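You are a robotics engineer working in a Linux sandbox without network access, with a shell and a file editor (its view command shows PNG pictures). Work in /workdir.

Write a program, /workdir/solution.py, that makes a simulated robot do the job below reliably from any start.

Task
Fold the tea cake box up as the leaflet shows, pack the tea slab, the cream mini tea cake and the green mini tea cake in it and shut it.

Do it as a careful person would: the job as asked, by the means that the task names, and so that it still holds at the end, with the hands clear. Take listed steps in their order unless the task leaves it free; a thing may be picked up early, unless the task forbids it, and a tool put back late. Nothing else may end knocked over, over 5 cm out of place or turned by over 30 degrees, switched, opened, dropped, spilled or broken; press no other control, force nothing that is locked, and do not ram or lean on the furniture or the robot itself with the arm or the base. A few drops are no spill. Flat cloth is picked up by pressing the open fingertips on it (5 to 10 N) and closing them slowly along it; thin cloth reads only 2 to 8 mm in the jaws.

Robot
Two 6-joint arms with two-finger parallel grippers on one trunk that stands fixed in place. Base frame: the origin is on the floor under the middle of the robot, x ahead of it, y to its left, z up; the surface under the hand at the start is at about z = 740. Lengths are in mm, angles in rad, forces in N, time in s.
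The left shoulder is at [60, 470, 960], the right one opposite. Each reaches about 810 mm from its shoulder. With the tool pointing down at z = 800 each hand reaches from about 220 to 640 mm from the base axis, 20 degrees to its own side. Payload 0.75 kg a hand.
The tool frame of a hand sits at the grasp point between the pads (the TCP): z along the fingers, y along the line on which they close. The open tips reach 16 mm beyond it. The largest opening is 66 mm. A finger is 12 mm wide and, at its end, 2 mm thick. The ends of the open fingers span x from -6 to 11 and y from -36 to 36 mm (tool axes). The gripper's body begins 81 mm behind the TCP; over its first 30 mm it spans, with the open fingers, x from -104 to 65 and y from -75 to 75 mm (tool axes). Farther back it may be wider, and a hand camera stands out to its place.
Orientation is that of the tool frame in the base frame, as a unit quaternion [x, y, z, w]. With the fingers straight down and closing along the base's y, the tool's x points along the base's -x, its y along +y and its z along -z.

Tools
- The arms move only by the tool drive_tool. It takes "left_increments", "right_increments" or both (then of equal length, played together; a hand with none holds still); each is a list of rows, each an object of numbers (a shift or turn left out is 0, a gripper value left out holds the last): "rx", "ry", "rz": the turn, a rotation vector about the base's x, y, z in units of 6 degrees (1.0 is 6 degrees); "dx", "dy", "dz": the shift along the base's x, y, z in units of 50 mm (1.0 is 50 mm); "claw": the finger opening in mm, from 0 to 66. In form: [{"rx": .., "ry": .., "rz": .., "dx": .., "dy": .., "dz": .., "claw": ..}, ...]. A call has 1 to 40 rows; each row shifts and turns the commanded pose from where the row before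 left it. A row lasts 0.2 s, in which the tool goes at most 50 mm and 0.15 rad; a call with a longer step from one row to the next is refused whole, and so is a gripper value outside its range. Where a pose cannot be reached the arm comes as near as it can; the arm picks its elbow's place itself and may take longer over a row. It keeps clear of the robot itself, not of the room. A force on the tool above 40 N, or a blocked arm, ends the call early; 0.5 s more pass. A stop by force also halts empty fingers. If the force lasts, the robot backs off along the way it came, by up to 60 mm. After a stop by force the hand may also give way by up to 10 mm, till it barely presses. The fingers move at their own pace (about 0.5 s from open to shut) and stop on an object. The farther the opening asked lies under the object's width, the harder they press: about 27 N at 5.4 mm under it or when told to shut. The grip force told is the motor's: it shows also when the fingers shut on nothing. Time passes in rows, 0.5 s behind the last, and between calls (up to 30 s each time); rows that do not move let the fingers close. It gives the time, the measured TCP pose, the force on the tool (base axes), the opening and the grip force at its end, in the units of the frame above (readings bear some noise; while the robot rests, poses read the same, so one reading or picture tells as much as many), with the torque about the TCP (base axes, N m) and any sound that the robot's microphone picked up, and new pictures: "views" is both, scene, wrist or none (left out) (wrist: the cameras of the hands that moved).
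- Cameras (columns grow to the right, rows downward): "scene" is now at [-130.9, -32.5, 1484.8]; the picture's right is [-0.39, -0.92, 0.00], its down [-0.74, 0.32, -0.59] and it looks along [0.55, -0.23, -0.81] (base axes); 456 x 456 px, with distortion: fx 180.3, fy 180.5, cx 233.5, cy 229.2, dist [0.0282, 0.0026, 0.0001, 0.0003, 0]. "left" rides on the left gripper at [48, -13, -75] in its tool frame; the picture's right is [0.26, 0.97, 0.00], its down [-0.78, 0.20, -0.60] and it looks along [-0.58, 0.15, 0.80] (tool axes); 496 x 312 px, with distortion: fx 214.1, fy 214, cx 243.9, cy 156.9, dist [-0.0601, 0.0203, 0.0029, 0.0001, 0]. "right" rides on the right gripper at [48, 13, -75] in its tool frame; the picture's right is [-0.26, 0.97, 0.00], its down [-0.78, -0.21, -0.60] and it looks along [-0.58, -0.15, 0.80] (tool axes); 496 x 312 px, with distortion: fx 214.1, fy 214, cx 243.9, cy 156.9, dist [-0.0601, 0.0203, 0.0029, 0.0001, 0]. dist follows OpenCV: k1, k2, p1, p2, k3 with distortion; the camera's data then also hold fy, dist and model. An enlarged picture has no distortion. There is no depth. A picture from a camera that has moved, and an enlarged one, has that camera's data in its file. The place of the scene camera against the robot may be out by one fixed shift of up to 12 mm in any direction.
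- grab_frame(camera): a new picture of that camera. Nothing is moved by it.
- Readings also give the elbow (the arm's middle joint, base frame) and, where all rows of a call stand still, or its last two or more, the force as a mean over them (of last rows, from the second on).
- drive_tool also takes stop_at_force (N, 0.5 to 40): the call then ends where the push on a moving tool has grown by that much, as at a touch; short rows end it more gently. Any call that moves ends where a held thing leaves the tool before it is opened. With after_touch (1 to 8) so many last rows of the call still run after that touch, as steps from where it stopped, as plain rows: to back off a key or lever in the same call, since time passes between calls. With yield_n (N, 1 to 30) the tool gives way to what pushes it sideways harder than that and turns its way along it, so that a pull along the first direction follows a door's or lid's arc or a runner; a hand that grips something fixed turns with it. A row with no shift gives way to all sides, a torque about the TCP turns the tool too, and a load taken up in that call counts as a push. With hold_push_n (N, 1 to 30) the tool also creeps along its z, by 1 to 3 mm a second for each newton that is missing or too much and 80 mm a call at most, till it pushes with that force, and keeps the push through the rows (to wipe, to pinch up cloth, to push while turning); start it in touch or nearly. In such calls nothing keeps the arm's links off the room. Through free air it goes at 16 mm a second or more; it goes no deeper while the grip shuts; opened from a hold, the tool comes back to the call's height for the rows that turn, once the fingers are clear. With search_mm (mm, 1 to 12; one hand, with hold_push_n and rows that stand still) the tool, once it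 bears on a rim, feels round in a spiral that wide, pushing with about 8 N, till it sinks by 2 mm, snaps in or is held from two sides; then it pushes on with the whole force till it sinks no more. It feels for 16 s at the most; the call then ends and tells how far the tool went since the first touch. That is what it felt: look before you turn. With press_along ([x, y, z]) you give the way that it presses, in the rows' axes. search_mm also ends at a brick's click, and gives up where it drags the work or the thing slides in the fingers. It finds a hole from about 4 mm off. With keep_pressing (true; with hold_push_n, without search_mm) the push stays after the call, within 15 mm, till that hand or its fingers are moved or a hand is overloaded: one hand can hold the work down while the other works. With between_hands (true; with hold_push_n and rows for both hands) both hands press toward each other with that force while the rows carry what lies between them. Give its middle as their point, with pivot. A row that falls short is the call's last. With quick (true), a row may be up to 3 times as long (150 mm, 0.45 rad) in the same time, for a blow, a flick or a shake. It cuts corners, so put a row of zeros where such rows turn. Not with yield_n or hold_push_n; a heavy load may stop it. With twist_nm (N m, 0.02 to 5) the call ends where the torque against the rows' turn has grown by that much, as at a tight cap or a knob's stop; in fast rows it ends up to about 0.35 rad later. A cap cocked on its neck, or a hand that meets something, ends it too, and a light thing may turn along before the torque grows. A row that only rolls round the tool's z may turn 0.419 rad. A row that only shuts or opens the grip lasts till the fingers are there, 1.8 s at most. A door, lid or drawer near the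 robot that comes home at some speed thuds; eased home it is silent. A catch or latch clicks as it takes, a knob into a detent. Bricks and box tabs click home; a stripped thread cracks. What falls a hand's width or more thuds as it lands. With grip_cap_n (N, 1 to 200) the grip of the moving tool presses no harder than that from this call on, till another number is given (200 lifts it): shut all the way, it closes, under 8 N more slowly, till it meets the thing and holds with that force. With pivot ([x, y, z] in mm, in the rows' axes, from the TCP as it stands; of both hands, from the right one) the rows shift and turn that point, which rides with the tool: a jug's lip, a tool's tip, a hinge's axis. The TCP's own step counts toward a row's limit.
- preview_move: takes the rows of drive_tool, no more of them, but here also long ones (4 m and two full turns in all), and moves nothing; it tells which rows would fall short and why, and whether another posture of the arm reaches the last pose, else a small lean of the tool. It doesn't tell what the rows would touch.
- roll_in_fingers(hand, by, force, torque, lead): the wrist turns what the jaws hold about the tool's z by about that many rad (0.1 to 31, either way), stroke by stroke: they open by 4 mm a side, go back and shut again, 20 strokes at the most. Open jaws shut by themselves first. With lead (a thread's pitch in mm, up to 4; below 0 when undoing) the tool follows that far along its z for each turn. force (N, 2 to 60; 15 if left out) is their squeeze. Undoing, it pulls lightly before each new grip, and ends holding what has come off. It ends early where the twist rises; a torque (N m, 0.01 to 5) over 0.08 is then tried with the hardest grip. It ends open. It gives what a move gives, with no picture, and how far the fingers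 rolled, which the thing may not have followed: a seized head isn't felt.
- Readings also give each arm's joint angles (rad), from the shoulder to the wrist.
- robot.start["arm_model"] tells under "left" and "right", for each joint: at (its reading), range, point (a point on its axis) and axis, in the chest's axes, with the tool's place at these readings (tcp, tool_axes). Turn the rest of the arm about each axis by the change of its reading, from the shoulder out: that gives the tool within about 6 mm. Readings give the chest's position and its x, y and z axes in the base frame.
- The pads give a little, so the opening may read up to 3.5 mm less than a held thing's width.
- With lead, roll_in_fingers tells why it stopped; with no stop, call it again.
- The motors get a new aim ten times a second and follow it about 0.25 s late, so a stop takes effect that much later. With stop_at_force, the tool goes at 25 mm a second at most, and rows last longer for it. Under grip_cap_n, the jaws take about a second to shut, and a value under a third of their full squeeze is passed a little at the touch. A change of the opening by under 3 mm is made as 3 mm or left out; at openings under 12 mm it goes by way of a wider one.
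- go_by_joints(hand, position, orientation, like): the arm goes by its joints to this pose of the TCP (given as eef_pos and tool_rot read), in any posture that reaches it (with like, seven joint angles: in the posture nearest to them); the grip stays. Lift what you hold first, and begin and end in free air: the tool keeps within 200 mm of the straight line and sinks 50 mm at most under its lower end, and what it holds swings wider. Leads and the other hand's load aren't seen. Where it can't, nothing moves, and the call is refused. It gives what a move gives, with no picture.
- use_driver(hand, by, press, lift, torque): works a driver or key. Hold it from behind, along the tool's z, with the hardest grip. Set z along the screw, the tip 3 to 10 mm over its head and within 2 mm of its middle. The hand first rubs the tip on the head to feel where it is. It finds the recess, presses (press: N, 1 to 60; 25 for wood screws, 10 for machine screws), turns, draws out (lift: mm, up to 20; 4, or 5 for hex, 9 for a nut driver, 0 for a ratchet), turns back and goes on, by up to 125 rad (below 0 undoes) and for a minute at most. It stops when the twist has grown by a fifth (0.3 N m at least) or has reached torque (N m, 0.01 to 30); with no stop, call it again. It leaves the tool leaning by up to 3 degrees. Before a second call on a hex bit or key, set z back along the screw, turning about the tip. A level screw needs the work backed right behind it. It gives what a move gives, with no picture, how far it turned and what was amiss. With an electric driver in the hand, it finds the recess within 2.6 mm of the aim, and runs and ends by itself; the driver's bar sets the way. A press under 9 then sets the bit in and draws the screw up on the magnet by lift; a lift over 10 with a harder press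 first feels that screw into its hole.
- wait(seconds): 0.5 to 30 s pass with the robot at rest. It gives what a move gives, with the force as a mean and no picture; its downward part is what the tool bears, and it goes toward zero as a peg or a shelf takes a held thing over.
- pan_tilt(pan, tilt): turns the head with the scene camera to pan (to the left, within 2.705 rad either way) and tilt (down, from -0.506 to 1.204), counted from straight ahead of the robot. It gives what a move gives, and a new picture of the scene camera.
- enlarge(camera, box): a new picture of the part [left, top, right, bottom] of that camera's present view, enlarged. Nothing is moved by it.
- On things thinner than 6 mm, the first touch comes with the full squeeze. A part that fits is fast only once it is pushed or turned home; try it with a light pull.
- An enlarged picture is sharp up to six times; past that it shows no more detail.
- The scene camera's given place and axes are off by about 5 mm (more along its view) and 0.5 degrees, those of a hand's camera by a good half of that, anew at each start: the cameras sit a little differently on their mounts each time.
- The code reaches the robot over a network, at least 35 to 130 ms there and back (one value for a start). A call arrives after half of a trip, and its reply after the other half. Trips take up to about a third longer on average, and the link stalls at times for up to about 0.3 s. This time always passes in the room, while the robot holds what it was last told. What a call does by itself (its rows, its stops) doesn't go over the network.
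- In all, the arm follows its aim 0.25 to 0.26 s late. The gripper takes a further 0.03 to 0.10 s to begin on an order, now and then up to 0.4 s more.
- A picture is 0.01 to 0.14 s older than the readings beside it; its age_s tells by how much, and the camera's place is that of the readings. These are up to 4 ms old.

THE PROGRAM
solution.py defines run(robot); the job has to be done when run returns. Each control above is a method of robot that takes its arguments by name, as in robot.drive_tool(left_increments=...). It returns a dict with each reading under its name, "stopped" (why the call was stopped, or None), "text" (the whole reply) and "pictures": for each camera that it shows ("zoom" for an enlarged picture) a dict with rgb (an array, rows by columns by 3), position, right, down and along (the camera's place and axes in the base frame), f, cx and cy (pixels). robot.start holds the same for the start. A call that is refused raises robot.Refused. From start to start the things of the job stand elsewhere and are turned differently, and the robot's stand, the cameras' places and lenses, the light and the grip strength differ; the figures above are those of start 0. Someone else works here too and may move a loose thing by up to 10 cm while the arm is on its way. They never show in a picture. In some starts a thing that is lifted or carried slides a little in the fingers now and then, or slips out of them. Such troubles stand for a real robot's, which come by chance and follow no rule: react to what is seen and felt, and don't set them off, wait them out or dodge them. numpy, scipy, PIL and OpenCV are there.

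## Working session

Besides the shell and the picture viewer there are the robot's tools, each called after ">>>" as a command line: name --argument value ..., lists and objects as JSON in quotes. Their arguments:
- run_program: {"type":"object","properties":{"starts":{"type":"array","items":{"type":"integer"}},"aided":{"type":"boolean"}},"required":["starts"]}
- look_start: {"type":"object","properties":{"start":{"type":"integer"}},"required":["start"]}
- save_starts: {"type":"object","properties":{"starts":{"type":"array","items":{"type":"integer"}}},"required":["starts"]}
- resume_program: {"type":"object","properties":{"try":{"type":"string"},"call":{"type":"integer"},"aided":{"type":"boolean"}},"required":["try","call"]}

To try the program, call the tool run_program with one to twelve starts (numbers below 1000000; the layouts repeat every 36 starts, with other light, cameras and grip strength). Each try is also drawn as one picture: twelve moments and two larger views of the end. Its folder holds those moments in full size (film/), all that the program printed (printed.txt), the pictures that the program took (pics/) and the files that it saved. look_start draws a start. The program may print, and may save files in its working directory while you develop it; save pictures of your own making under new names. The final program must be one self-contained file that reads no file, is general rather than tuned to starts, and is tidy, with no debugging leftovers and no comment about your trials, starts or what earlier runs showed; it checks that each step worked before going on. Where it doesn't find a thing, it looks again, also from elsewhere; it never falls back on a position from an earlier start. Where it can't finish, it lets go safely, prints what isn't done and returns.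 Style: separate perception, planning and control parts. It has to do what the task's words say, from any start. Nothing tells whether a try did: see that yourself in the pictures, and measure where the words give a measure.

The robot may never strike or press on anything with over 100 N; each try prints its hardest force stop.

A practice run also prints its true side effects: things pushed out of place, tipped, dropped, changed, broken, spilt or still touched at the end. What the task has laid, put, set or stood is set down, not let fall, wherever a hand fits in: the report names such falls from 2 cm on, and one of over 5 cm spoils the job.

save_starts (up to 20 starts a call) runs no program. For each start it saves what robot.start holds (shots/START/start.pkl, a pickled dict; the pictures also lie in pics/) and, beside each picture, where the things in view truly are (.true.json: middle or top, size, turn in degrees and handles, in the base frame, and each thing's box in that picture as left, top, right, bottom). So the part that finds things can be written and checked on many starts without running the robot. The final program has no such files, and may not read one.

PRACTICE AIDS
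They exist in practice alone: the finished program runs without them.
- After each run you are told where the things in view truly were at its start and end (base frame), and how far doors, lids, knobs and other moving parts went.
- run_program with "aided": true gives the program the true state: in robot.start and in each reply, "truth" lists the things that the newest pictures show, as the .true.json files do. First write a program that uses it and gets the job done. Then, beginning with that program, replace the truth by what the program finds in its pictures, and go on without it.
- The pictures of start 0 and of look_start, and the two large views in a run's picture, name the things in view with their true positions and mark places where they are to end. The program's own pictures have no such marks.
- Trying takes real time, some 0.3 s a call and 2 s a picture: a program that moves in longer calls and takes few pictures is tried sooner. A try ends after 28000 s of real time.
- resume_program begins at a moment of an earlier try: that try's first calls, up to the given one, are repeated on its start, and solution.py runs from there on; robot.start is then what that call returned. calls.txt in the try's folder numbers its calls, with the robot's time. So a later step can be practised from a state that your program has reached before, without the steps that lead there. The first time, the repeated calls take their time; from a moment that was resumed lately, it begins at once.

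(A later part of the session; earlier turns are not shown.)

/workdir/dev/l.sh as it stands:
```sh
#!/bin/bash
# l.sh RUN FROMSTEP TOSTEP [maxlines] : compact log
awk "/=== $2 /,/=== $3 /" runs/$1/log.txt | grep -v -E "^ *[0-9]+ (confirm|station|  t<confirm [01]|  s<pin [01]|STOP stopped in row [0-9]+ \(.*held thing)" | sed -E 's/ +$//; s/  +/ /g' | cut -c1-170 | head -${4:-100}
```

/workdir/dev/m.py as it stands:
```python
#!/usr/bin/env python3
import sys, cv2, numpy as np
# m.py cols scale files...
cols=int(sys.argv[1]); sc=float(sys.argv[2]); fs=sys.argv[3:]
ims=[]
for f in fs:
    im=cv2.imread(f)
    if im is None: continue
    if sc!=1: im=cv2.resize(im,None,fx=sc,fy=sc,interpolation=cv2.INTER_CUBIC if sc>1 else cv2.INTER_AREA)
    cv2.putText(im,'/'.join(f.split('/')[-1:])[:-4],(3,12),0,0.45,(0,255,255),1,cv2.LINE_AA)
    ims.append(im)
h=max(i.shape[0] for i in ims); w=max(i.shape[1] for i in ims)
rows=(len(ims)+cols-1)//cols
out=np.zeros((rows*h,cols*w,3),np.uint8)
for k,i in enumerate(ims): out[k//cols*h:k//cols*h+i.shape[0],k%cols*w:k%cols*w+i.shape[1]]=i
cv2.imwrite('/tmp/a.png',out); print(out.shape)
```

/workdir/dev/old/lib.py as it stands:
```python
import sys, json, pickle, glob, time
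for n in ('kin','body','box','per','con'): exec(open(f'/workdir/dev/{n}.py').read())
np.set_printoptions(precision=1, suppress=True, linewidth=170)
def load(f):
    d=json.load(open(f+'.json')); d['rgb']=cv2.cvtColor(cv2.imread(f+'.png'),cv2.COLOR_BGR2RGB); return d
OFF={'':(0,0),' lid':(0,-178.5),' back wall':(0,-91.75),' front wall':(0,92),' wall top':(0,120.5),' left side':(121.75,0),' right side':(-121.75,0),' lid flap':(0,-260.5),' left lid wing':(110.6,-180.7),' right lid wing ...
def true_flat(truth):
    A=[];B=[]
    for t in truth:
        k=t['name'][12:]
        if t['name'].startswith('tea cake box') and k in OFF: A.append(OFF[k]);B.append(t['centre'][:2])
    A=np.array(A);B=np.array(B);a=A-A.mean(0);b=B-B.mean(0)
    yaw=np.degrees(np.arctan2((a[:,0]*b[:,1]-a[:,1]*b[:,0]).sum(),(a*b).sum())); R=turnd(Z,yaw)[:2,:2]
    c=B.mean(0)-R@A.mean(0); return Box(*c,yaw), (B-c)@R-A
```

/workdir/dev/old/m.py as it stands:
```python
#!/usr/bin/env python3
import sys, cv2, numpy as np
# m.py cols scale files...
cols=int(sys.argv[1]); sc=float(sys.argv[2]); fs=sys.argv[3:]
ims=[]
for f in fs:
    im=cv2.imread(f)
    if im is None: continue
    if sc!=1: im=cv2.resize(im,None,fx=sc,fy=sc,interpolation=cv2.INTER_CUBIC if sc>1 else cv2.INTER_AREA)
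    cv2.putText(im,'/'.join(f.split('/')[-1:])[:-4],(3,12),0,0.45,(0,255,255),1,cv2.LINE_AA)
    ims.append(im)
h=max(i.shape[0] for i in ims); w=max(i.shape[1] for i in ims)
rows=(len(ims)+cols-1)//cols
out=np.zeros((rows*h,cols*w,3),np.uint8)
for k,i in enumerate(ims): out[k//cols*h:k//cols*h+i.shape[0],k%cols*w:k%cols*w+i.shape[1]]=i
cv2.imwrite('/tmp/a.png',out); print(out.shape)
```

View /workdir/runs/070_start2/film.png

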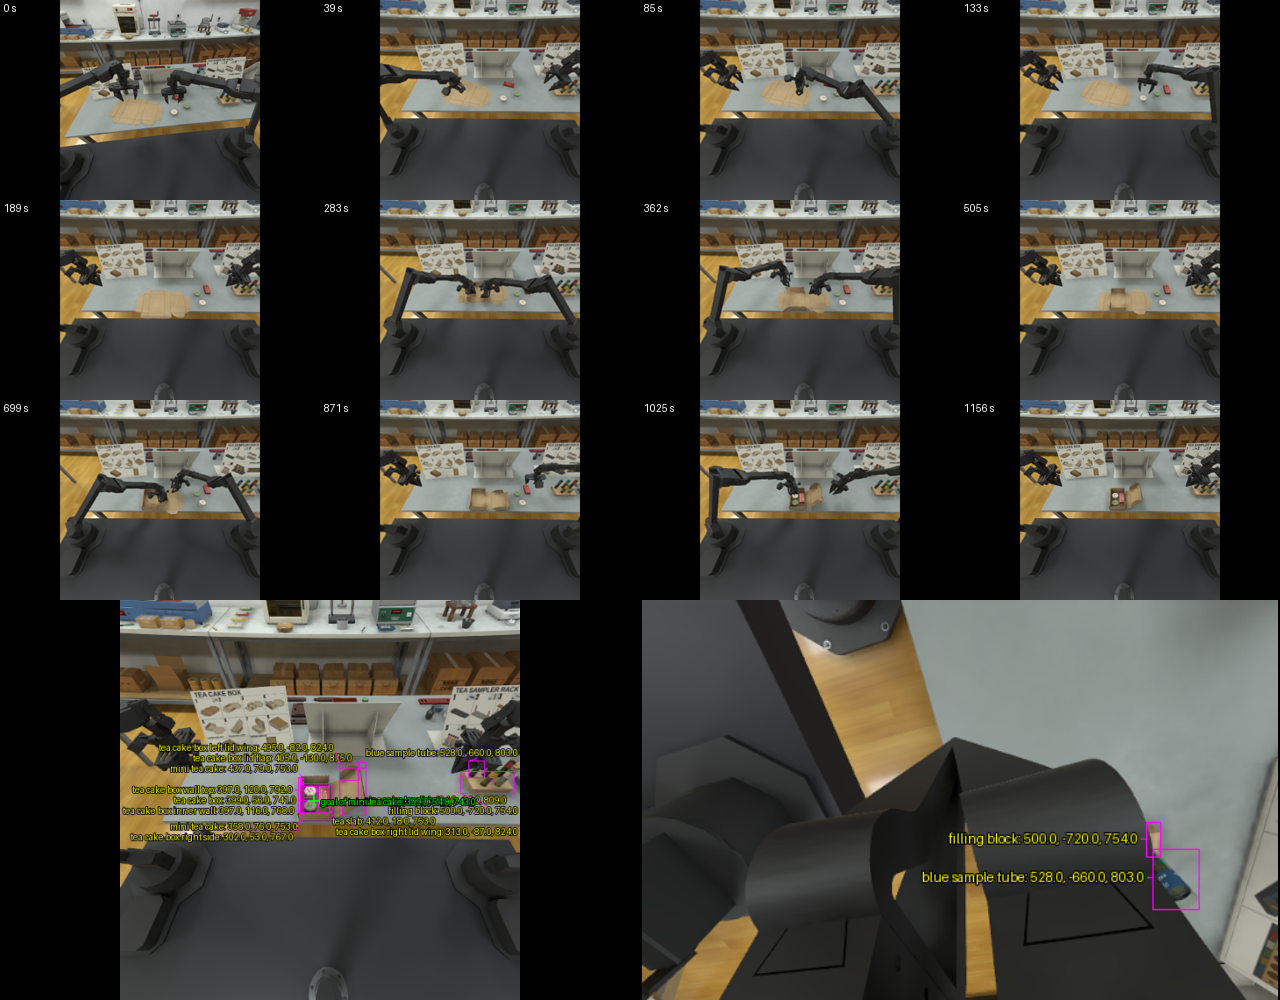

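```bash
cd /workdir; dev/l.sh 070_start16 7 8 30; dev/l.sh 070_start16 16 17 12| grep -v -E "pin|grip|scene";  dev/l.sh 070_start3 16 17 20| grep -v -E "pin|grip|scene"; for s in 2 4 9 6 3 44 7 12 13 15 16; do echo "-- $s: $(grep -E 'FAIL|TROUBLE' runs/070_start$s/log.txt | grep -v 's<pin FAIL' | sed -E 's/ +/ /g' | cut -c1-150 | tr '\n' ';')"; done
```

```text
189 === 7 bend the inner wall up t=494
190 tea slab scene 0.73/60 [ 519.9 -432.7 -0.5 739.3] shift [-0.8 0.5 0.1 -0.7] true [ 517. -432. 750.] 1.0
196 drag L[-21,40,4] e[-5,0,1] F[3,-3,2] o0 R[-18,-240,4] e[-1,-3,1] F[2,0,6] o0 box=[380, 47, 0]
198 t<look 0.99/503 [383.1 46.9 0.1] err [ 3.1 -0.1 0.1]
201 pin R[3,81,4] e[-3,0,1] F[5,8,16] o0
203 touch_down L[23,179,1] e[-1,-1,4] F[-3,1,10] o35
204 bite L[25,169,2] e[1,-3,1] F[2,14,7] o37 R[4,81,4] e[-3,-1,1] F[-3,-12,21] o0
205 pry L[15,128,36] e[-9,-35,9] F[4,8,0] o34 inn=3
205 TROUBLE the fingertip slipped off the edge
206 let_go L[27,157,36] e[3,-6,10] F[2,-1,-1] o35 R[5,82,4] e[-2,1,2] F[2,3,9] o0
207 let_go L[27,157,36] e[3,-6,10] F[5,-2,-1] o66
213 t<look 0.99/496 [382.2 46.7 -0.7] err [ 3.2 -0.3 0.3] fw=0(-0) inn=2(3) FS=83(82) NS=83(84)
216 pin R[4,80,4] e[-2,-1,1] F[-1,-2,18] o0
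218 touch_down L[21,181,2] e[-3,1,4] F[-2,2,10] o36
219 bite L[23,171,1] e[-1,-1,0] F[2,14,8] o36 R[4,81,4] e[-2,-1,1] F[2,-6,20] o0 inn=0
220 pry L[24,157,35] e[0,-7,9] F[-6,17,6] o36 top=14 inn=28 box=[378, 46, -1]
221 pry L[24,142,47] e[0,-20,17] F[-4,11,9] o35 top=10 inn=56
227 t<look 0.98/497 [381.6 45.8 -1.4] err [ 3.6 -0.2 -0.4] fw=-1(0) inn=22(23) FS=83(82) NS=83(84) top=-0 inn=23
227 === 8 crease the inner wall t=590
425 === 16 raise the back wall t=1010
435 lift_lid R[-1,-211,151] e[-1,2,1] F[1,0,-4] o50 bw=23 flap=60
436 raise_lid R[-2,-66,154] e[-2,2,3] F[-5,-6,0] o0 bw=61 lid=41 box=[401, 60, 3]
437 raise_lid R[-1,-232,137] e[-1,0,0] F[4,2,-5] o0 bw=26
440 t<look 1.00/579 [403.8 58.1 2.3] err [ 2.8 -0.9 -0.7] bw=26(26) lid=20(20) flap=59(60) lid=20
446 raise_lid R[-2,-65,153] e[-2,3,2] F[-5,-7,1] o0 bw=64 lid=40
447 raise_lid R[-2,-231,138] e[-2,2,0] F[5,2,-3] o0 bw=27
436 === 16 raise the back wall t=1012
446 lift_lid R[1,-213,153] e[1,0,3] F[0,0,-3] o50 bw=22 flap=59
447 raise_lid R[-1,-68,154] e[-1,0,3] F[-5,-7,0] o0 bw=69 lid=30 box=[393, 49, 0]
448 raise_lid R[-1,-234,139] e[-1,-1,2] F[4,2,-4] o0 bw=27
451 t<look 0.99/495 [393.4 46.7 -0.2] err [-0.6 -1.3 -0.2] bw=27(27) lid=12(12) flap=59(58) lid=12
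457 raise_lid R[-2,-68,154] e[-2,1,3] F[-5,-6,1] o0 bw=72 lid=26
458 raise_lid R[1,-233,139] e[1,0,2] F[5,2,-3] o0 bw=30
461 t<look 0.99/495 [393.2 46.8 -0.2] err [ 0.2 -1.2 -0.2] bw=30(30) lid=12(12) flap=59(58) lid=12
461 === 17 shut the lid t=1089
-- 2:  80 t<look FAIL 0.33/124 [368.7 68. 0.1] err [-17.3 -5. 4.1] ;478 TROUBLE it did not hold;
-- 4:  36 tea slab scene FAIL 0.60/49 [ 449.1 -322.7 -72.8 739.3] shift [ 1.1 -2.7 -0.8 -0.7] true [ 457. -324. 750.] -74.0;397 s<carry FAIL 0.56/56 [399.1 51.2 -1.4] err [-6.9 0.2 -0.4] ;460 TROUBLE it did not hold;
-- 9: 101 t<look FAIL 0.36/133 [368.5 70.6 0.1] err [-18.5 3.6 5.1] ;436 s<carry FAIL 0.53/50 [398.7 46.7 -1.1] err [-0.3 3.7 0.9] ;
-- 6: 390 tea slab right FAIL 0.23/14 [ 518.6 -324.6 -0.2 739.3] shift [ -0.8 -16.6 0.4 -0. ] true [ 570. -271. 750.] 1.0;390 TROUBLE the tea slab has moved;397 tea slab scene FAIL 0.17/14 [ 526. -323.5 -0.6 740.2] shift [ 6.6 -15.5 0.1 0.2] true [ 570. -271. 750.] 1.0;451 s<carry FAIL 0.61/62 [394.6 43.3 -0.3] err [-2.4 -1.7 -0.3] ;
-- 3: 387 cream cake right FAIL 0.06/3 [ 427. -304. 0.2 740.1] shift [ 8.8 2.9 -0.2 0. ] true [ 487. -283. 750.] 20.0;387 TROUBLE the cream cake has moved;393 cream cake scene FAIL 0.06/3 [ 428. -301.3 0.3 740.1] shift [ 9.8 5.7 -0.1 0.1] true [ 489. -282. 750.] 20.0;
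-- 44: 381 s<carry FAIL 0.65/57 [386.4 44.1 -0.6] err [-3.6 -3.9 0.4] ;
-- 7: 
-- 12:  8 s<calibrate FAIL 0.55/84 [315.3 74.3 1.2] err [ 6.3 -6.7 0.2] ; 16 s<calibrate FAIL 0.57/78 [311.2 77.8 1.1] err [ 2.2 -3.2 0.1] ; 22 s<calibrate FAIL 0.47/65 [312.4 79.7 1.3] err [ 3.4 -1.3 0.3] ;396 s<carry FAIL 0.57/57 [393.7 44.8 -0.4] err [ 3.7 -2.2 0.6] ;
-- 13:  40 tea slab scene FAIL 0.56/46 [366.8 -93.8 -66.8 739.2] shift [ 0.3 0.1 0.1 -0.8] true [366. -95. 750.] 112.0; 53 TROUBLE the cream cake slipped out of the fingers;118 t<look FAIL 0.12/42 [366.1 61.8 -1.5] err [-14.9 -18.2 -18.5] ;454 TROUBLE the cream cake slipped out of the fingers;494 s<carry FAIL 0.45/45 [399.8 47. -1.4] err [-0.2 1. 0.6] ;
-- 15: 431 s<carry FAIL 0.62/70 [395.4 44.3 -0.9] err [ 3.4 -1.7 0.1] ;
-- 16: 205 TROUBLE the fingertip slipped off the edge;416 s<carry FAIL 0.61/62 [399.7 52.8 -0.9] err [ 2.7 -1.2 0.1] ;
```

```bash
cd /workdir; ls runs/070_start14/o0*tea* runs/070_start6/o38*tea* runs/070_start6/o39[0-2]*tea* runs/070_start3/o38*tea*; python3 dev/m.py 3 0.5 runs/070_start14/o036_tea.jpg runs/070_start6/o390_tea.jpg runs/070_start3/o387_tea.jpg; grep -n "stand" dev/dry.py
```

```text
runs/070_start14/o036_tea.jpg
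runs/070_start14/o037_tea.jpg
runs/070_start14/o038_tea.jpg
runs/070_start14/o041_tea.jpg
runs/070_start14/o045_tea.jpg
runs/070_start3/o383_tea.jpg
runs/070_start3/o384_tea.jpg
runs/070_start3/o387_tea.jpg
runs/070_start6/o387_tea.jpg
runs/070_start6/o390_tea.jpg
(456, 1488, 3)
68:        m = dict.fromkeys(('hands', 'plate', 'J5', 'stand', 'room', 'card'), 1e3); box = self.hands[0].belief.box(); E = box.placed(EDGE_PANELS, EDGE_POINTS); E = E[E[:, 2] > TABLE + 8]
74:            m['plate'] = min(m['plate'], np.maximum(A[:, 0] - 185, A[:, 2] - 833).min()); m['stand'] = min(m['stand'], np.maximum(F.back - A[:, 0] + .15 * (A[:, 2] - TABLE), A[:, 2] - 1010).min())
```

View /tmp/a.png

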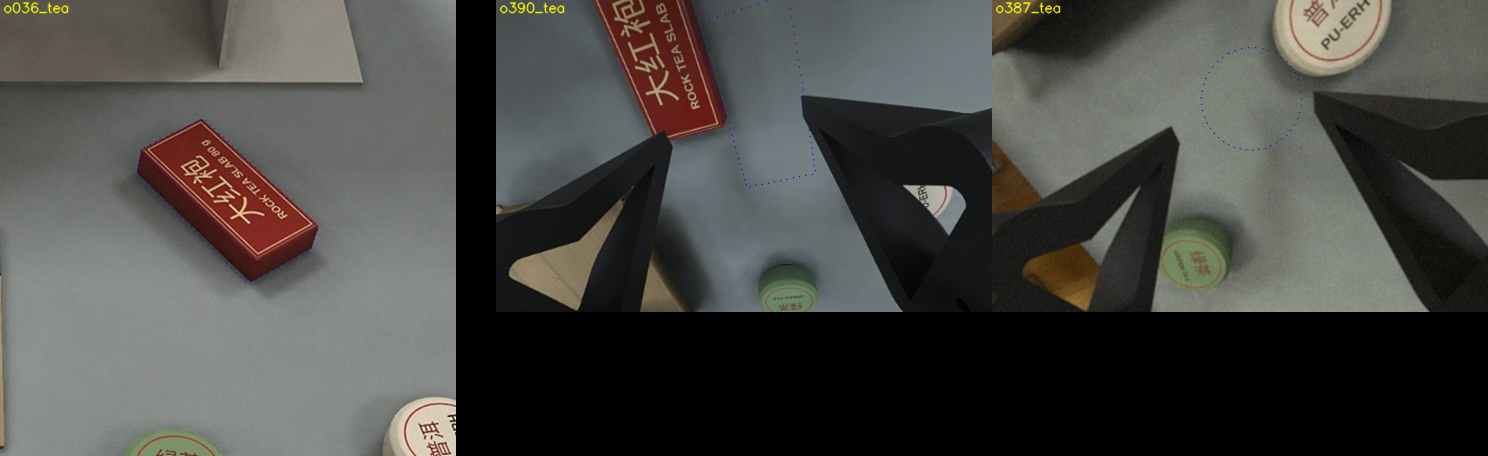

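```bash
cd /workdir; awk '$1>=44 && $1<=62' runs/070_start13/log.txt | sed -E 's/ +/ /g' | cut -c1-170; awk '$1>=448 && $1<=462' runs/070_start13/log.txt | sed -E 's/ +/ /g' | cut -c1-170; cat dev/teaset.py dev/teatest.py
```

```text
 44 tea slab scene 0.61/50 [366.5 -93.9 -66.9 739.2] shift [ 2.5 -1.9 -0.9 -0.8] true [366. -95. 750.] 112.0
 44 transfer cream cake [ 499.4 -234. 0.7 740.1] facing 120 lean 20 -> [ 512. -307. 0. 740.] facing 120 lean 20 3.6s
 45 poise_over R[-48,-484,85] e[0,2,1] F[-6,-4,1] o66 
 46 carry R[-47,-484,47] e[1,2,3] F[1,2,1] o66 
 47 cream cake right 1.00/48 [ 500. -234. 0.9 740.6] shift [0.6 0. 0.2 0.6] true [ 497. -236. 750.] -50.0
 50 grip R[-46,-485,13] e[2,1,3] F[1,0,1] o66 
 51 grip R[-47,-487,10] e[1,-1,1] F[-1,-1,2] o55 
 52 STOP stopped in row 7 (right hand): the held thing left the tool; the commanded pose is now the measured one
 53 carry R[-52,-562,34] e[-2,-2,-3] F[4,3,-2] o19 
 53 TROUBLE the cream cake slipped out of the fingers
 54 let_go L[-97,171,250] e[-3,3,0] F[0,1,0] o66 R[-51,-562,34] e[-2,-2,-3] F[7,4,-2] o0 
 55 let_go L[-97,171,250] e[-3,3,0] F[0,0,0] o66 R[-51,-562,35] e[-2,-2,-2] F[0,0,0] o66 
 60 t<look 1.00/377 [452.8 251.9 11.1] err [0.8 0.9 0.1] 
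 61 cream cake scene 1.00/53 [ 501.4 -239.8 1.3 740.1] shift [ 1.5 -5.8 0.4 0.1] true [ 499. -242. 750.] -50.0
 61 transfer cream cake [ 501.4 -239.8 1.3 740.1] facing 120 lean 20 -> [ 512. -307. 0. 740.] facing 120 lean 20 4.2s
 62 poise_over R[-47,-490,86] e[0,2,2] F[-6,-4,1] o66 
448 cream cake right 1.00/48 [ 510. -308.4 2.1 740.5] shift [0.5 0.2 0. 0.4] true [ 508. -310. 750.] -50.0
451 grip R[120,-354,8] e[1,-1,-1] F[-5,-1,3] o66 
452 grip R[122,-353,8] e[3,0,-1] F[-2,-2,2] o55 
453 STOP stopped in row 5 (right hand): the held thing left the tool; the commanded pose is now the measured one
454 carry R[33,20,79] e[-5,1,1] F[-7,-8,0] o0 
454 TROUBLE the cream cake slipped out of the fingers
455 let_go L[-82,352,250] e[-3,1,0] F[0,0,0] o0 R[34,20,79] e[-4,1,1] F[-7,-9,1] o0 
456 let_go R[34,19,79] e[-4,0,1] F[-1,-2,0] o66 
461 t<look 1.03/499 [399.6 47.2 -1.5] err [-0.4 1.2 0.5] 
# builds /tmp/teaset.pkl from runs: (tag, name, picture, camera errors handled by snapshot belief, prior, spreads)
import sys, re, os; sys.path.insert(0,'/workdir/dev')
from lib import *
st=pickle.load(open('/workdir/shots/0/start.pkl','rb'))
def tool(h,r): return vec(*r[h+'_eef_pos']), Rotation.from_quat(r[h+'_tool_rot']).as_matrix()
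c=Camera(st['pictures']['right']); p,R=tool('right',st); mount=(R.T@(c.position-p), R.T@c.axes)
out=[]
for d in sorted(glob.glob('/workdir/runs/'+sys.argv[1]+'*')):
    calls=[int(l.split()[0]) for l in open(d+'/calls.txt') if l.split()[-1] in ('enlarge','grab_frame','pan_tilt')]
    pics=[f[:-4] for f in sorted(glob.glob(d+'/pics/*.png')) if not os.path.basename(f).startswith('000')]
    assert len(calls)==len(pics),(d,len(calls),len(pics)); pic=dict(zip(calls,pics))
    snaps={int(f[-7:-4]):f for f in glob.glob(d+'/snap*.pkl')}
    for l in open(d+'/log.txt'):
        m=re.match(r' *(\d+) +(tea slab|cream cake|green cake) (right|scene) (FAIL )?([\d.]+)/\d+ \[(.*?)\] shift \[(.*?)\]',l)
        if not m: continue
        n=int(m[1]); pose=np.array(m[6].split(),float); prior=pose-np.array(m[7].split(),float); P=load(pic[n])
        s=pickle.load(open(snaps[min((k for k in snaps if k>5),key=lambda k:abs(k-n))],'rb')); b=Belief(); b.values=s['values']
        q=None
        if m[3]=='right':
            c=Camera(P); R=c.axes@mount[1].T; q=Arm(-1).inverse(c.position-R@mount[0],R)[0]
        out.append((f'{d[-7:]}:{n}',m[2],P,m[3],q,s['values'],prior,float(m[5])))
pickle.dump(out,open('/tmp/teaset.pkl','wb')); print(len(out))
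import sys; sys.path.insert(0,'/workdir/dev')
from lib import *
S=pickle.load(open('/tmp/teaset.pkl','rb')); rng=np.random.default_rng(1); fits=[]
_F=Fit.__init__
def F(s,*a,**k): _F(s,*a,**k); fits.append(s)
Fit.__init__=F
bad=[]; shares=[]; t0=time.time()
for tag,name,P,src,q,values,prior,old in S:
    e=Eyes.__new__(Eyes); e.belief=Belief(); e.belief.values=values; shot=Shot(P,src,Arm(-1),q); held=prior[3]>750; res=[]
    for k in range(3):
        t=Tea(name); t.pose=prior+(k>0)*rng.normal(size=4)*(vec(3,3,2,1) if held else vec(5,5,3,0.5)); fits.clear()
        ok=e.track_tea(t,shot,*([(4,4,4,2)] if held else [])); f=max(fits,key=lambda f:f.merit); res.append((f.share,f.values))
    spread=max(np.linalg.norm(r[1][:2]-res[0][1][:2]) for r in res); shares.append(res[0][0])
    if min(r[0] for r in res)<.72 or spread>3:
        print(tag,name,src,'held' if held else '',old,' '.join(f'{r[0]:.2f}' for r in res),'spread',round(spread,1),'shift',res[0][1]-prior)
        cam=e.belief.camera(shot); o=TeaOutline(t,cam,res[0][1]); im=cv2.medianBlur(P['rgb'],11)[...,::-1].copy(); px=o.pixels(cam,res[0][1])
        for u in px: cv2.circle(im,tuple(np.round(u).astype(int).tolist()),1,(255,0,0),-1)
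        c=px.mean(0).astype(int); im=cv2.copyMakeBorder(im,200,200,200,200,cv2.BORDER_CONSTANT)[c[1]+50:c[1]+350,c[0]+50:c[0]+350]; f=f'/tmp/t_{tag[-6:]}.png'; cv2.imwrite(f,im); bad.append(f)
print(len(S),'mean share',np.mean(shares),'old',np.mean([s[-1] for s in S]),(time.time()-t0)/len(S)/3)
import os; os.system('python3 /workdir/dev/m.py 5 1 '+' '.join(bad[:15]))
```

```bash
cd /workdir; dev/l.sh 070_start16 16 99 60| grep -v -E "pin|grip|scene" | tail -22; dev/l.sh 070_start3 17 99 60| grep -v -E "pin|grip|scene" | head -8
```

```text
460 t<look 0.98/571 [403.5 58.4 2.3] err [ 2.5 -0.6 0.3] bw=29(28) lid=20(20) flap=59(60) lid=20
466 raise_lid R[-4,-65,153] e[-4,4,2] F[-5,-6,1] o0 bw=65 lid=39
467 raise_lid R[-2,-231,138] e[-2,2,0] F[4,2,-4] o0 bw=29
470 t<look 0.98/571 [403.1 58.4 2.2] err [ 2.1 -0.6 0.2] bw=29(29) lid=20(20) flap=59(60) lid=20
470 === 17 shut the lid t=1158
473 s<try_shut 0.99/148 [403.2 58.3 2.2] err [ 2.2 -0.7 0.2]
474 s<try_shut 0.97/68 [403.3 58.4 2.3] err [ 2.3 -0.6 0.3]
475 tip_lid L[3,69,43] e[3,0,3] F[-4,3,2] o0 R[-1,-157,48] e[-1,3,1] F[-4,-2,2] o27
476 tip_lid L[1,68,41] e[1,-1,1] F[-2,4,3] o0 R[-1,-45,59] e[-1,-1,-1] F[-5,-10,7] o66 bw=91 lid=62 fw=90 top=80 box=[404, 58, 2]
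476 felt lid=62 r=56 box [403.3 56.9 2.3] err [-0.7 -1.1 0.3]
477 tuck_flap L[-1,98,107] e[-1,0,2] F[3,-2,-3] o0 R[-1,-44,57] e[-1,0,-3] F[4,3,1] o66 lid=63 fw=90
477 felt lid=64 r=56 box [403.4 55.2 2.3] err [-0.6 -1.8 0.3]
478 tuck_flap L[1,49,84] e[1,0,3] F[-3,8,2] o0 R[-4,-43,57] e[-4,2,-4] F[6,1,0] o66 bw=89 lid=66 flap=110
478 felt lid=65 r=56 box [403.4 54.6 2.3] err [ 0.4 -3.4 0.3]
479 tuck_flap L[-1,55,60] e[-1,1,0] F[2,3,0] o0 R[-3,-38,50] e[-3,3,2] F[-7,-12,8] o66 bw=91 lid=76 flap=119
479 felt lid=76 r=56 box [403.3 57.9 2.3] err [ 0.3 -1.1 0.3]
480 press_lid L[0,85,72] e[0,-2,3] F[4,-2,-4] o0 R[-3,-40,45] e[-3,1,-4] F[-2,-4,4] o66 bw=90 lid=83 flap=95 inn=99 box=[403, 60, 2]
480 felt lid=82 r=56 box [403.3 57.9 2.3] err [ 0.3 -2.1 0.3]
481 press_lid R[-3,-40,37] e[-3,0,-2] F[-2,-4,12] o66 Nbe=95 lid=92 flap=88 Fbe=95
482 press_lid R[-3,-51,97] e[-3,2,0] F[6,6,-3] o66 bw=88 Nbe=91 Fbe=91
485 t<look 0.98/364 [406.4 60.1 2.2] err [ 3.4 -0.9 0.2] bw=87(88) lid=95(92) flap=86(88) NS=90
485 end t=1202 fw=89 top=76 inn=98 bw=87 lid=95 flap=86 FS=90 Ffe=90 Fbe=96 Fw=96 NS=88 Nfe=90 Nbe=95 Nw=94
461 === 17 shut the lid t=1089
464 s<try_shut 0.94/130 [393.3 47. -0.3] err [ 0.3 -1. -0.3]
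465 s<try_shut 1.00/89 [393.3 46.9 -0.3] err [ 0.3 -1.1 -0.3]
466 tip_lid L[2,69,42] e[2,0,2] F[-4,2,2] o0 R[1,-161,53] e[1,-1,2] F[-4,-2,4] o6
467 tip_lid L[-2,65,41] e[-2,-4,1] F[-1,2,2] o0 R[-3,-45,59] e[-3,-1,-2] F[-5,-9,7] o66 bw=90 lid=61 inn=94 top=86 box=[393, 44, 0]
467 felt lid=63 r=58 box [393.3 42.9 -0.3] err [ 0.3 -1.1 -0.3]
468 tuck_flap L[-3,97,105] e[-3,-1,0] F[4,-3,-4] o0 R[-3,-43,59] e[-3,0,-3] F[-1,-2,0] o66
468 felt lid=64 r=58 box [393.3 40.9 -0.3] err [ 0.3 -3.1 -0.3]
```

```bash
cd /workdir; cat dev/dry.py; grep -h "^ *[0-9]* grip R" runs/067_start1[01]/log.txt runs/070_start[79]/log.txt | grep -E "o(4[0-9]|5[0-9]) " | sed -E 's/.* (o[0-9]+).*/\1/' | tr '\n' ' '
```

```text
# dry run with a perfect kinematic robot and perfect eyes: checks reach, clearances and code errors.  dry.py START... [-v]
import sys; sys.path.insert(0, '/workdir/dev')
from lib import *
LAY = {0: (595, 230), 1: (635, 230), 2: (700, 295), 3: (640, 235), 4: (580, 230), 5: (535, 230), 6: (640, 250), 7: (690, 285), 8: (525, 230), 9: (695, 290), 10: (545, 230), 11: (695, 295)}
class Fake:
    class Refused(Exception): pass
    def __init__(s, n):
        s.start = pickle.load(open(f'/workdir/shots/{n}/start.pkl', 'rb')); s.t = 0; s.calls = 0; s.r = dict(s.start, stopped=None, heard='click, click')
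        d = json.load(open(f'/workdir/shots/{n}/pics/000_scene.true.json')); s.truth = d if isinstance(d, list) else d.get('things', d)
    def drive_tool(s, **k):
        s.calls += 1; s.r = dict(s.r)
        for h, g in SIDES.items():
            rows = k.get(h + '_increments') or []
            p = np.array(s.r[h + '_eef_pos'], float); R = Rotation.from_quat(s.r[h + '_tool_rot']); q = np.array(s.r[h + '_joint angles'])[Hand.JOINTS]
            for w in rows:
                p = p + 50 * np.array([w.get(a, 0) for a in ('dx', 'dy', 'dz')]); R = Rotation.from_rotvec(np.radians(6) * np.array([w.get(a, 0) for a in ('rx', 'ry', 'rz')])) * R
                q = Arm(g).inverse(p, R.as_matrix(), q)[0]
                if 'claw' in w: s.r[h + '_opening'] = w['claw']
            s.r[h + '_eef_pos'] = p; s.r[h + '_tool_rot'] = R.as_quat(); s.r[h + '_joint angles'] = np.insert(q, 2, 0)
            if rows: n = len(rows)
        s.t += n * .2 + .6; return s.r
    def pan_tilt(s, **k): return s.r
Hand.SLACK = Hand.SLACK * 0; Arm.sag = lambda s, q: 0 * q
REAL = Hand.STIFFNESS; Hand.STIFFNESS = Hand.STIFFNESS * 1e6
def count(r=True):
    def f(*a, **k): F.pics += 1; return r
    return f
Eyes.track_box = Eyes.sight_box = Eyes.track_tea = Eyes.refind_tea = count(); Eyes.wrist = lambda *a: None
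Eyes.find_box = lambda s, *p: s.belief.guess('pose', F.pose)
def find_tea(s, *teas):
    for t, p in zip(teas, F.teas): t.pose = p
Eyes.find_tea = find_tea
class View:
    def not_table(s, *a):
        g = TopView.GRID.reshape(-1, 2); return g[(g[:, 0] >= F.back) | (g[:, 0] <= F.edge) | (g[:, 1] < -540)]
Eyes.survey = lambda s: View()
def after(name, f):
    old = getattr(Moves, name)
    def new(s, *a, **k):
        r = old(s, *a, **k); v = f(s, *a); return r if v is None else v
    setattr(Moves, name, new)
after('pinch_ear', lambda s, h, e: s.belief.guess(e.panel, 93)); after('drag', lambda s, h, g: F.moves.append(g.round().astype(int).tolist()))
after('lift_clear', lambda s: F.k == 8 and [s.belief.guess(p, 75) for p in ('far side', 'near side')] and None)
Moves.holds = lambda s, t: True
after('raise_lid', lambda s, a: s.belief.expect(LID_STATES[2], 2)); after('press_lid', lambda s: s.belief.expect(LID_STATES[0], 2))
_look = Job.look
def look(s, *a, **k):
    if JITTER and F.moves and F.seen != len(F.moves):
        F.seen = len(F.moves); s.belief.guess('pose', s.belief['pose'] + RNG.choice([-1, 1], 3) * vec(5.9 + 8 * (RNG.random() < .5), 8.9, 4.4))
    return _look(s, *a, **k)
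Job.look = look; JITTER = '-j' in sys.argv; RNG = np.random.default_rng(int(time.time()))
_prep = Job.prepare
def prepare(s):
    _prep(s)
    if JITTER:
        v = pickle.load(open(sorted(glob.glob(RNG.choice(glob.glob('/workdir/runs/067*')) + '/snap*.pkl'))[-1], 'rb'))['values']; s.belief.values[:36] = v[:36]; s.bench.errors = s.belief['right']
Job.prepare = prepare
def points(blocks):
    return np.vstack([np.stack(np.meshgrid(*[np.linspace(a, b, 2 + int((b - a) / 30)) for a, b in blk]), -1).reshape(-1, 3) for blk in blocks])
_step, _go = Hand.step, Driver.go
def step(self, q, force=None, claw=None):
    n = len(self.path); _step(self, q, force, claw); self.claw = claw if claw is not None else getattr(self, 'claw', 66)
    cmd = q + self.arm.torques(q, self.force, self.aim()[0]) / REAL + vec(0, .012 - .03, 0, 0, 0, 0)
    self.trace = getattr(self, 'trace', []) + [(q, self.claw, min((cmd - Arm.LIMITS[:, 0]).min(), (Arm.LIMITS[:, 1] - cmd).min()))] * (len(self.path) - n)
def go(self, **o):
    T = [getattr(h, 'trace', []) or [(h.q, getattr(h, 'claw', 66), 1)] for h in self.hands]
    if any(h.path for h in self.hands):
        m = dict.fromkeys(('hands', 'plate', 'J5', 'stand', 'room', 'card'), 1e3); box = self.hands[0].belief.box(); E = box.placed(EDGE_PANELS, EDGE_POINTS); E = E[E[:, 2] > TABLE + 8]
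        for i in range(0, max(map(len, T))):
            S = [t[min(i, len(t) - 1)] for t in T]
            B = [hand_blocks(h.side, s[1]) for h, s in zip(self.hands, S)]; P = [h.arm.forward(s[0]) for h, s in zip(self.hands, S)]
            pts = [PTS(h.side, round(s[1] / 6) * 6) @ p[1].T + p[0] for h, s, p in zip(self.hands, S, P)]; A = np.vstack(pts)
            if np.linalg.norm(P[0][0] - P[1][0]) < 350: m['hands'] = min(m['hands'], hand_gap(B[0], *P[0], pts[1]), hand_gap(B[1], *P[1], pts[0]))
            m['plate'] = min(m['plate'], np.maximum(A[:, 0] - 185, A[:, 2] - 833).min()); m['stand'] = min(m['stand'], np.maximum(F.back - A[:, 0] + .15 * (A[:, 2] - TABLE), A[:, 2] - 1010).min())
            m['J5'] = min(m['J5'], *[np.degrees(abs(s[0][4])) for h, s in zip(self.hands, S) if h.path]); m['room'] = min(m['room'], *[s[2] * 100 for s in S])
            for b, p in zip(B, P):
                if len(E) and p[0][2] < 900: m['card'] = min(m['card'], hand_gap(b[:4], *p, E))
        w = [f'{n}={v:.0f}' for (n, v), lim in zip(m.items(), (15, 10, 12, 10, 5, 8)) if v < lim]
        f = sys._getframe(1); names = []
        while len(names) < 2:
            if f.f_code.co_name not in ('go', 'new', 'achieve', 'reached', 'finger_on_lid', 'feel_lid'): names.append(f.f_code.co_name)
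            f = f.f_back
        if w: F.warn.append(f"{F.k}:{'<'.join(names)} {' '.join(w)}")
    for h in self.hands: h.trace = []
    _go(self, **o)
import functools
PTS = functools.cache(lambda side, o: points(hand_blocks(side, o)))
Hand.step, Driver.go = step, go
_w = Moves.let_go
def withdraw(s): print('   TROUBLE step', F.k, sys.exc_info()[1]); [setattr(h, 'trace', []) for h in s.hands]; _w(s)
Moves.let_go = withdraw
_t = Bench.transfer
def transfer(s, tea, *a, **k):
    r = _t(s, tea, *a, **k); show = lambda rot: f'f{np.degrees(np.arctan2(-rot[1, 0], -rot[0, 0])):.0f} l{np.degrees(np.arccos(-rot[2, 2])):.0f}'
    if '-v' in sys.argv or not r: print('   transfer', tea.name, tea.pose[:3], r and f'{show(r.take)} -> {r.spot[:3]} {show(r.put)}')
    return r
Bench.transfer = transfer
_s = Job.steps
def steps(job):
    def w(k, st):
        def f(*a): F.k = k; st(*a)
        return f
    return [(what, w(k, st), *r) for k, (what, st, *r) in enumerate(_s(job))]
Job.steps = steps; Job.TRIES = 2
if __name__ == '__main__':
  for n in [int(v) for v in sys.argv[1:] if v[0] != '-']:
    F = Fake(n); F.back, F.edge = LAY[n]; F.pose = true_flat(F.truth); F.pics = 0; F.warn = []; F.moves = []; F.seen = 0
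    T = [t for t in F.truth if t['name'] == 'tea slab'] + [t for t in F.truth if t['name'] == 'mini tea cake']
    F.teas = [vec(*t['centre'][:2], t['yaw'], TABLE) for t in T]
    F.teas += [vec(400, -440, 0, TABLE), vec(500, -440, 0, TABLE)][:3 - len(T)]
    print('== layout', n, F.pose); run(F); print('   calls', F.calls, 'pics', F.pics, f'time {F.t:.0f}', F.moves); print('   ', '; '.join(dict.fromkeys(F.warn)))
o56 o55 o46 o46 o56 o55 o46 o55 o46 o55 o55 o55 o48 o55 o46 o55 o55 o48 o55 o55 o46 o55 o55 
```

```bash
cd /workdir; cat src/a_geometry.py
```

```text
"""Fold the tea cake box, pack the tea slab and the two mini tea cakes in it, and shut it.

Lengths are in mm and forces in N. Joint angles are in rad; bearings, leans and folds are in degrees.
The file has five parts: geometry, perception, planning, control, and the job itself.
"""
import contextlib
import copy
import itertools
import re
from collections import namedtuple

import cv2
import numpy as np
from scipy.ndimage import map_coordinates
from scipy.spatial.transform import Rotation

# ---------------------------------------------------------------------------------------------------------------------
# Geometry: the arms, the box and the tea
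# ---------------------------------------------------------------------------------------------------------------------

X, Y, Z = np.eye(3)
NONE = np.zeros(3)
TABLE = 740.0
CARD = 2.8
SIDES = {'left': 1, 'right': -1}
ENDS = {'far': 1, 'near': -1}
TIP, HEEL, PADS = np.array([(3, 0, 16), (-1.5, 0, 16), (3, 0, 14)])  # points of the fingers' end, in the tool frame


class Trouble(Exception):
    """A step did not go as planned."""


def vec(*values):
    return np.array(values, float)


def unit(v):
    return np.asarray(v, float) / (np.linalg.norm(v, axis=-1, keepdims=True) + 1e-9)


def sind(degrees):
    return np.sin(np.radians(degrees))


def cosd(degrees):
    return np.cos(np.radians(degrees))


def wrapped(degrees, period=360):
    return (degrees + period / 2) % period - period / 2


def turn(axis, angle):
    """Rotation matrix for `angle` (rad) about a unit axis."""
    return from_rotvec(np.multiply(axis, angle))


def turnd(axis, degrees):
    return turn(axis, np.radians(degrees))


def rotvec(matrix):
    return Rotation.from_matrix(matrix).as_rotvec()


def from_rotvec(vector):
    return cv2.Rodrigues(np.array(vector, float))[0]


def attitude(facing, heading=0.0, lean=0.0):
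    """Tool axes with the hand's camera block toward the bearing `facing` and the fingers
    leaning by `lean` from straight down toward the bearing `heading`."""
    return turnd(vec(sind(heading), -cosd(heading), 0), lean) @ turnd(Z, facing) @ np.diag([-1.0, 1.0, -1.0])


class Arm:
    """Kinematics of one six-joint arm.

    `errors` are six joint offsets, then a shift and a turn of the whole arm about its shoulder:
    what lies between the pose that the motors tell and the pose that the hand truly has.
    """

    LIMITS = np.array([[-3.054, 3.054], [-1.815, 1.221], [0.035, 3.106],
                       [-3.054, 3.054], [-1.832, 2.199], [-3.054, 3.054]])
    UPPER, CROOK, FORE, HAND = 300.0, 59.55, 300.0, 199.7
    EXACT = np.zeros(12)

    def __init__(self, side):
        self.side = side
        self.shoulder = vec(60, 470 * side, 960)
        elbow = self.shoulder + vec(self.CROOK, 0, self.UPPER)
        wrist = elbow + self.FORE * Z
        self.points = np.array([self.shoulder, self.shoulder, elbow, wrist, wrist, wrist])
        self.axes = np.array([-side * Z, Y, Y, -side * Z, Y, -side * Z])
        self.tcp = wrist + self.HAND * Z

    def chain(self, q):
        """TCP position, tool axes, and each joint's point and axis."""
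        rot, shift, points, axes = np.eye(3), NONE, [], []
        for point, axis, angle in zip(self.points, self.axes, q):
            points.append(rot @ point + shift)
            axes.append(rot @ axis)
            step = turn(axis, angle)
            rot, shift = rot @ step, shift + rot @ (point - step @ point)
        return rot @ self.tcp + shift, rot, np.array(points), np.array(axes)

    def forward(self, q, errors=EXACT):
        position, rot = self.chain(q + errors[:6])[:2]
        tilt = from_rotvec(errors[9:12])
        return self.shoulder + errors[6:9] + tilt @ (position - self.shoulder), tilt @ rot

    def inverse(self, position, rot, near=None, errors=EXACT):
        """Joint angles for a pose, and the room (rad) that is left to the nearest joint limit."""
        tilt = from_rotvec(errors[9:12])
        rot = tilt.T @ rot
        wrist = tilt.T @ (position - self.shoulder - errors[6:9]) - rot[:, 2] * self.HAND
        upper, crook = np.hypot(self.CROOK, self.UPPER), np.arctan2(self.CROOK, self.UPPER)
        bend = np.arccos(np.clip((wrist @ wrist - upper ** 2 - self.FORE ** 2) / (2 * upper * self.FORE), -1, 1))
        waist = -self.side * np.arctan2(wrist[1], wrist[0])
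        lift = (np.arctan2(np.hypot(*wrist[:2]), wrist[2]) - crook
                - np.arctan2(self.FORE * np.sin(bend), upper + self.FORE * np.cos(bend)))
        m = (turn(self.axes[0], waist) @ turn(Y, lift + bend + crook)).T @ rot
        q = vec(waist, lift, bend + crook, -self.side * np.arctan2(m[1, 2], m[0, 2]),
                np.arccos(np.clip(m[2, 2], -1, 1)), -self.side * np.arctan2(m[2, 1], -m[2, 0]))
        flipped = wrapped(q * vec(1, 1, 1, 1, -1, 1) + np.pi * vec(0, 0, 0, 1, 0, 1), 2 * np.pi)
        if near is not None and abs(flipped - near).sum() < abs(q - near).sum():
            q = flipped
        q = q - errors[:6]
        return q, min((q - self.LIMITS[:, 0]).min(), (self.LIMITS[:, 1] - q).min(), (bend - 0.15) / 2)

    def torques(self, q, force, point):
        """Joint torques (N m) that make the tool push with `force` at `point`."""
        points, axes = self.chain(q)[2:]
        return np.cross(axes, point - points) @ force / 1000

    def sag(self, q):
        """How far the arm's weight bends the joints past their aim."""
        upper = (self.CROOK * np.cos(q[1]) + self.UPPER * np.sin(q[1])) / self.FORE
        fore = np.sin(q[1] + q[2])
        return vec(0, 21.4 * upper + 7.9 * fore, 11.8 * fore, 0, 0, 0) / 1000


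def hand_blocks(side, opening):
    """The room that a hand takes up, in its tool frame: rail, camera block, wrist, small camera and fingers."""
    blocks = [(-20, 30, -75, 75, -104, -75), (-116, -38, -22, 22, -138, -93), (-40, 36, -36, 36, -225, -104),
              (36, 64, -13 * side - 12, -13 * side + 12, -94, -70)]
    half = opening / 2
    for x0, x1, inner, outer, z0, z1 in ((-4, 9, 0, 6, 6, 16), (-10, 13, 1, 12, -8, 6), (-18, 17, 3, 20, -30, -8),
                                         (-27, 24, 5, 27, -75, -30)):
        blocks += [(x0, x1, half + inner, half + outer, z0, z1), (x0, x1, -half - outer, -half - inner, z0, z1)]
    return np.reshape(blocks, (-1, 3, 2))


def hand_gap(blocks, position, rot, points):
    """Least distance from a hand with its TCP at this pose to the points; below zero where they are inside it."""
    local = ((points - position) @ rot)[:, None]
    over = np.maximum(blocks[..., 0] - local, local - blocks[..., 1])
    return (np.linalg.norm(np.maximum(over, 0), axis=2) + np.minimum(over.max(2), 0)).min(initial=1e3)


def both_halves(half):
    return half + [(-x, y) for x, y in half[::-1]]


def blank_panels():
    """The flat blank: each panel's parent, a point on its crease, the way it extends, and its outline.
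    The origin is the middle of the floor; the front wall lies toward +y and the lid toward -y."""
    panels = {
        'floor': (None, (0, 0), (0, 1), both_halves([(96.5, -66.5), (96.5, 66.5)])),
        'front wall': ('floor', (0, 66.5), (0, 1), both_halves([(97.7, 66.5), (97.7, 117.5)])),
        'wall top': ('front wall', (0, 117.5), (0, 1), both_halves([(94.3, 117.5), (94.3, 123.5)])),
        'inner wall': ('wall top', (0, 123.5), (0, 1),
                       both_halves([(94.3, 123.5), (91.3, 172), (71, 172), (69.5, 175), (37.5, 175), (36, 172)])),
        'back wall': ('floor', (0, -66.5), (0, -1), both_halves([(97.2, -117), (97.2, -66.5)])),
        'lid': ('back wall', (0, -117), (0, -1), both_halves([(92.7, -240), (92.7, -117)])),
        'flap': ('lid', (0, -240), (0, -1), both_halves([(75.5, -281), (87.5, -240)]))}
    for end, sign in ENDS.items():
        for name, parent, (x, y), (u, v), outline in (
                ('side', 'floor', (96.5, 0), (1, 0), [(96.5, -64), (147, -64), (147, 64), (96.5, 64)]),
                ('front ear', end + ' side', (0, 63), (0, 1),
                 [(100.5, 63), (145.3, 63), (145.3, 104.5), (135.5, 124), (100.5, 124)]),
                ('back ear', end + ' side', (0, -63), (0, -1),
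                 [(100.5, -120.5), (135.5, -120.5), (145.3, -101), (145.3, -63), (100.5, -63)]),
                ('wing', 'lid', (92.7, 0), (1, 0),
                 [(92.7, -233), (134.5, -216.5), (134.5, -169), (126, -153.5), (117, -140.5), (109.5, -131.5),
                  (100.3, -125.5), (92.7, -123.5)])):
            outline = [(sign * a, b) for a, b in outline][::sign]
            panels[f'{end} {name}'] = parent, (sign * x, y), (sign * u, v), outline
    return panels


PANELS = blank_panels()
NAMES = list(PANELS)
SLOTS = [[(x, 58.2), (x, 63), (x + 37, 63), (x + 37, 58.2)] for x in (-72, 35)]
SHEET_MIDDLE = vec(160, 300)


def blank_sheet():
    """The flat blank drawn at two pixels a mm, each panel in the shade of its number."""
    sheet = np.full((1000, 640), -1, np.int16)
    for number, outline in [*enumerate(panel[3] for panel in PANELS.values()), *((-1, slot) for slot in SLOTS)]:
        cv2.fillPoly(sheet, [np.int32((outline + SHEET_MIDDLE) * 2)], number)
    return sheet


class Box:
    """The tea cake box: where it stands on the table (x, y, yaw) and how far each crease is folded."""

    SHEET = blank_sheet()

    def __init__(self, pose, folds):
        self.pose, self.folds = vec(*pose), dict(zip(NAMES, folds))
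        self.centre, self.rot = vec(*pose[:2], TABLE), turnd(Z, pose[2])
        frames = {None: (self.rot, self.centre)}
        for name, (parent, crease, way, _) in PANELS.items():
            rot, shift = frames[parent]
            fold, pivot = turnd(vec(way[1], -way[0], 0), self.folds[name]), vec(*crease, CARD / 2)
            frames[name] = rot @ fold, shift + rot @ (pivot - fold @ pivot)
        self.rots, self.shifts = (np.array([frames[name][k] for name in NAMES]) for k in (0, 1))

    def at(self, *point):
        return self.centre + self.rot @ vec(*point)

    def along(self, *way):
        return self.rot @ vec(*way)

    def local(self, point):
        return (point - self.centre) @ self.rot

    def carried(self, pose, before):
        """Where a pose (x, y, yaw, height) in the box has got to since the box stood as `before`."""
        return vec(*self.at(*before.local(vec(*pose[:2], TABLE)))[:2], pose[2] + self.pose[2] - before.pose[2], pose[3])

    def turned(self, panels, ways):
        return np.einsum('nij,nj->ni', self.rots[panels], ways)

    def placed(self, panels, points):
        """Where points of the flat blank, each on the panel of the given number, are now."""
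        return self.turned(panels, points) + self.shifts[panels]

    def depth(self, origin, rays):
        """How far along each ray the card lies, or infinity."""
        depth = np.full(rays.shape[:-1], np.inf)
        for number, (rot, shift) in enumerate(zip(self.rots, self.shifts)):
            start, ways = (origin - shift) @ rot, rays @ rot + 1e-9
            for face in (0, CARD / 2, CARD):
                far = (face - start[2]) / ways[..., 2]
                cell = np.clip((start[:2] + far[..., None] * ways[..., :2] + SHEET_MIDDLE) * 2 + 0.5, 0, (639, 999))
                hit = (self.SHEET[cell[..., 1].astype(int), cell[..., 0].astype(int)] == number) & (far > 0)
                depth = np.where(hit, np.minimum(depth, far), depth)
        return depth


def dotted(outline, spacing):
    """Points at even steps along a closed outline, and the outline's direction at each."""
    points, ways = [], []
    for a, b in zip(np.array(outline, float), np.roll(outline, -1, 0)):
        count = int(np.linalg.norm(b - a) / spacing + 0.3)
        points += [a + (b - a) * (k + 0.5) / count for k in range(count)]
        ways += [unit(b - a)] * count
    return np.array(points), np.array(ways)


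def blank_edges():
    """Points on all edges of the blank: panel number, place, direction, and whether the edge is a cut one."""
    outlines = [*enumerate(panel[3] for panel in PANELS.values()), *((0, slot) for slot in SLOTS)]
    dots = [(number, *dotted(outline, 4)) for number, outline in outlines]
    panels = np.concatenate([[number] * len(points) for number, points, _ in dots])
    points, ways = (np.vstack([dot[k] for dot in dots]) for k in (1, 2))
    beyond = np.int32((points + 1.2 * ways[:, ::-1] * (1, -1) + SHEET_MIDDLE) * 2 + 0.5)
    cut = Box.SHEET[beyond[:, 1], beyond[:, 0]] < 0
    return panels, np.c_[points, [CARD / 2] * len(points)], np.c_[ways, [0] * len(ways)], cut


EDGE_PANELS, EDGE_POINTS, EDGE_WAYS, EDGE_CUT = blank_edges()


class Tea:
    """A piece of tea, with its pose (x, y, yaw, height of its underside) and the level that it was put down on."""

    HEIGHT = 20.5

    def __init__(self, name):
        self.name, self.round, self.pose, self.level = name, 'cake' in name, None, TABLE
        self.packed_in = None  # the box, as it stood when this piece was last seen in it
        self.width = 56 if self.round else 46
        outline = np.array([(28 * cosd(a), 28 * sind(a)) for a in range(0, 360, 15)] if self.round
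                           else [(49.7, -22.7), (49.7, 22.7), (-49.7, 22.7), (-49.7, -22.7)])
        profile = ((0.94, 0), (1, 2.5), (1, 16.5), (0.87, 21)) if self.round else ((1, 0.3), (1, 19.5))
        self.corners = np.array([(x, y, z) for scale, z in profile for x, y in outline * scale])
        self.rim = np.array([(x, y, self.HEIGHT) for x, y in dotted(outline, 7)[0]])

    @staticmethod
    def placed(pose, points):
        return points @ turnd(Z, pose[2]).T + vec(pose[0], pose[1], pose[3])
```

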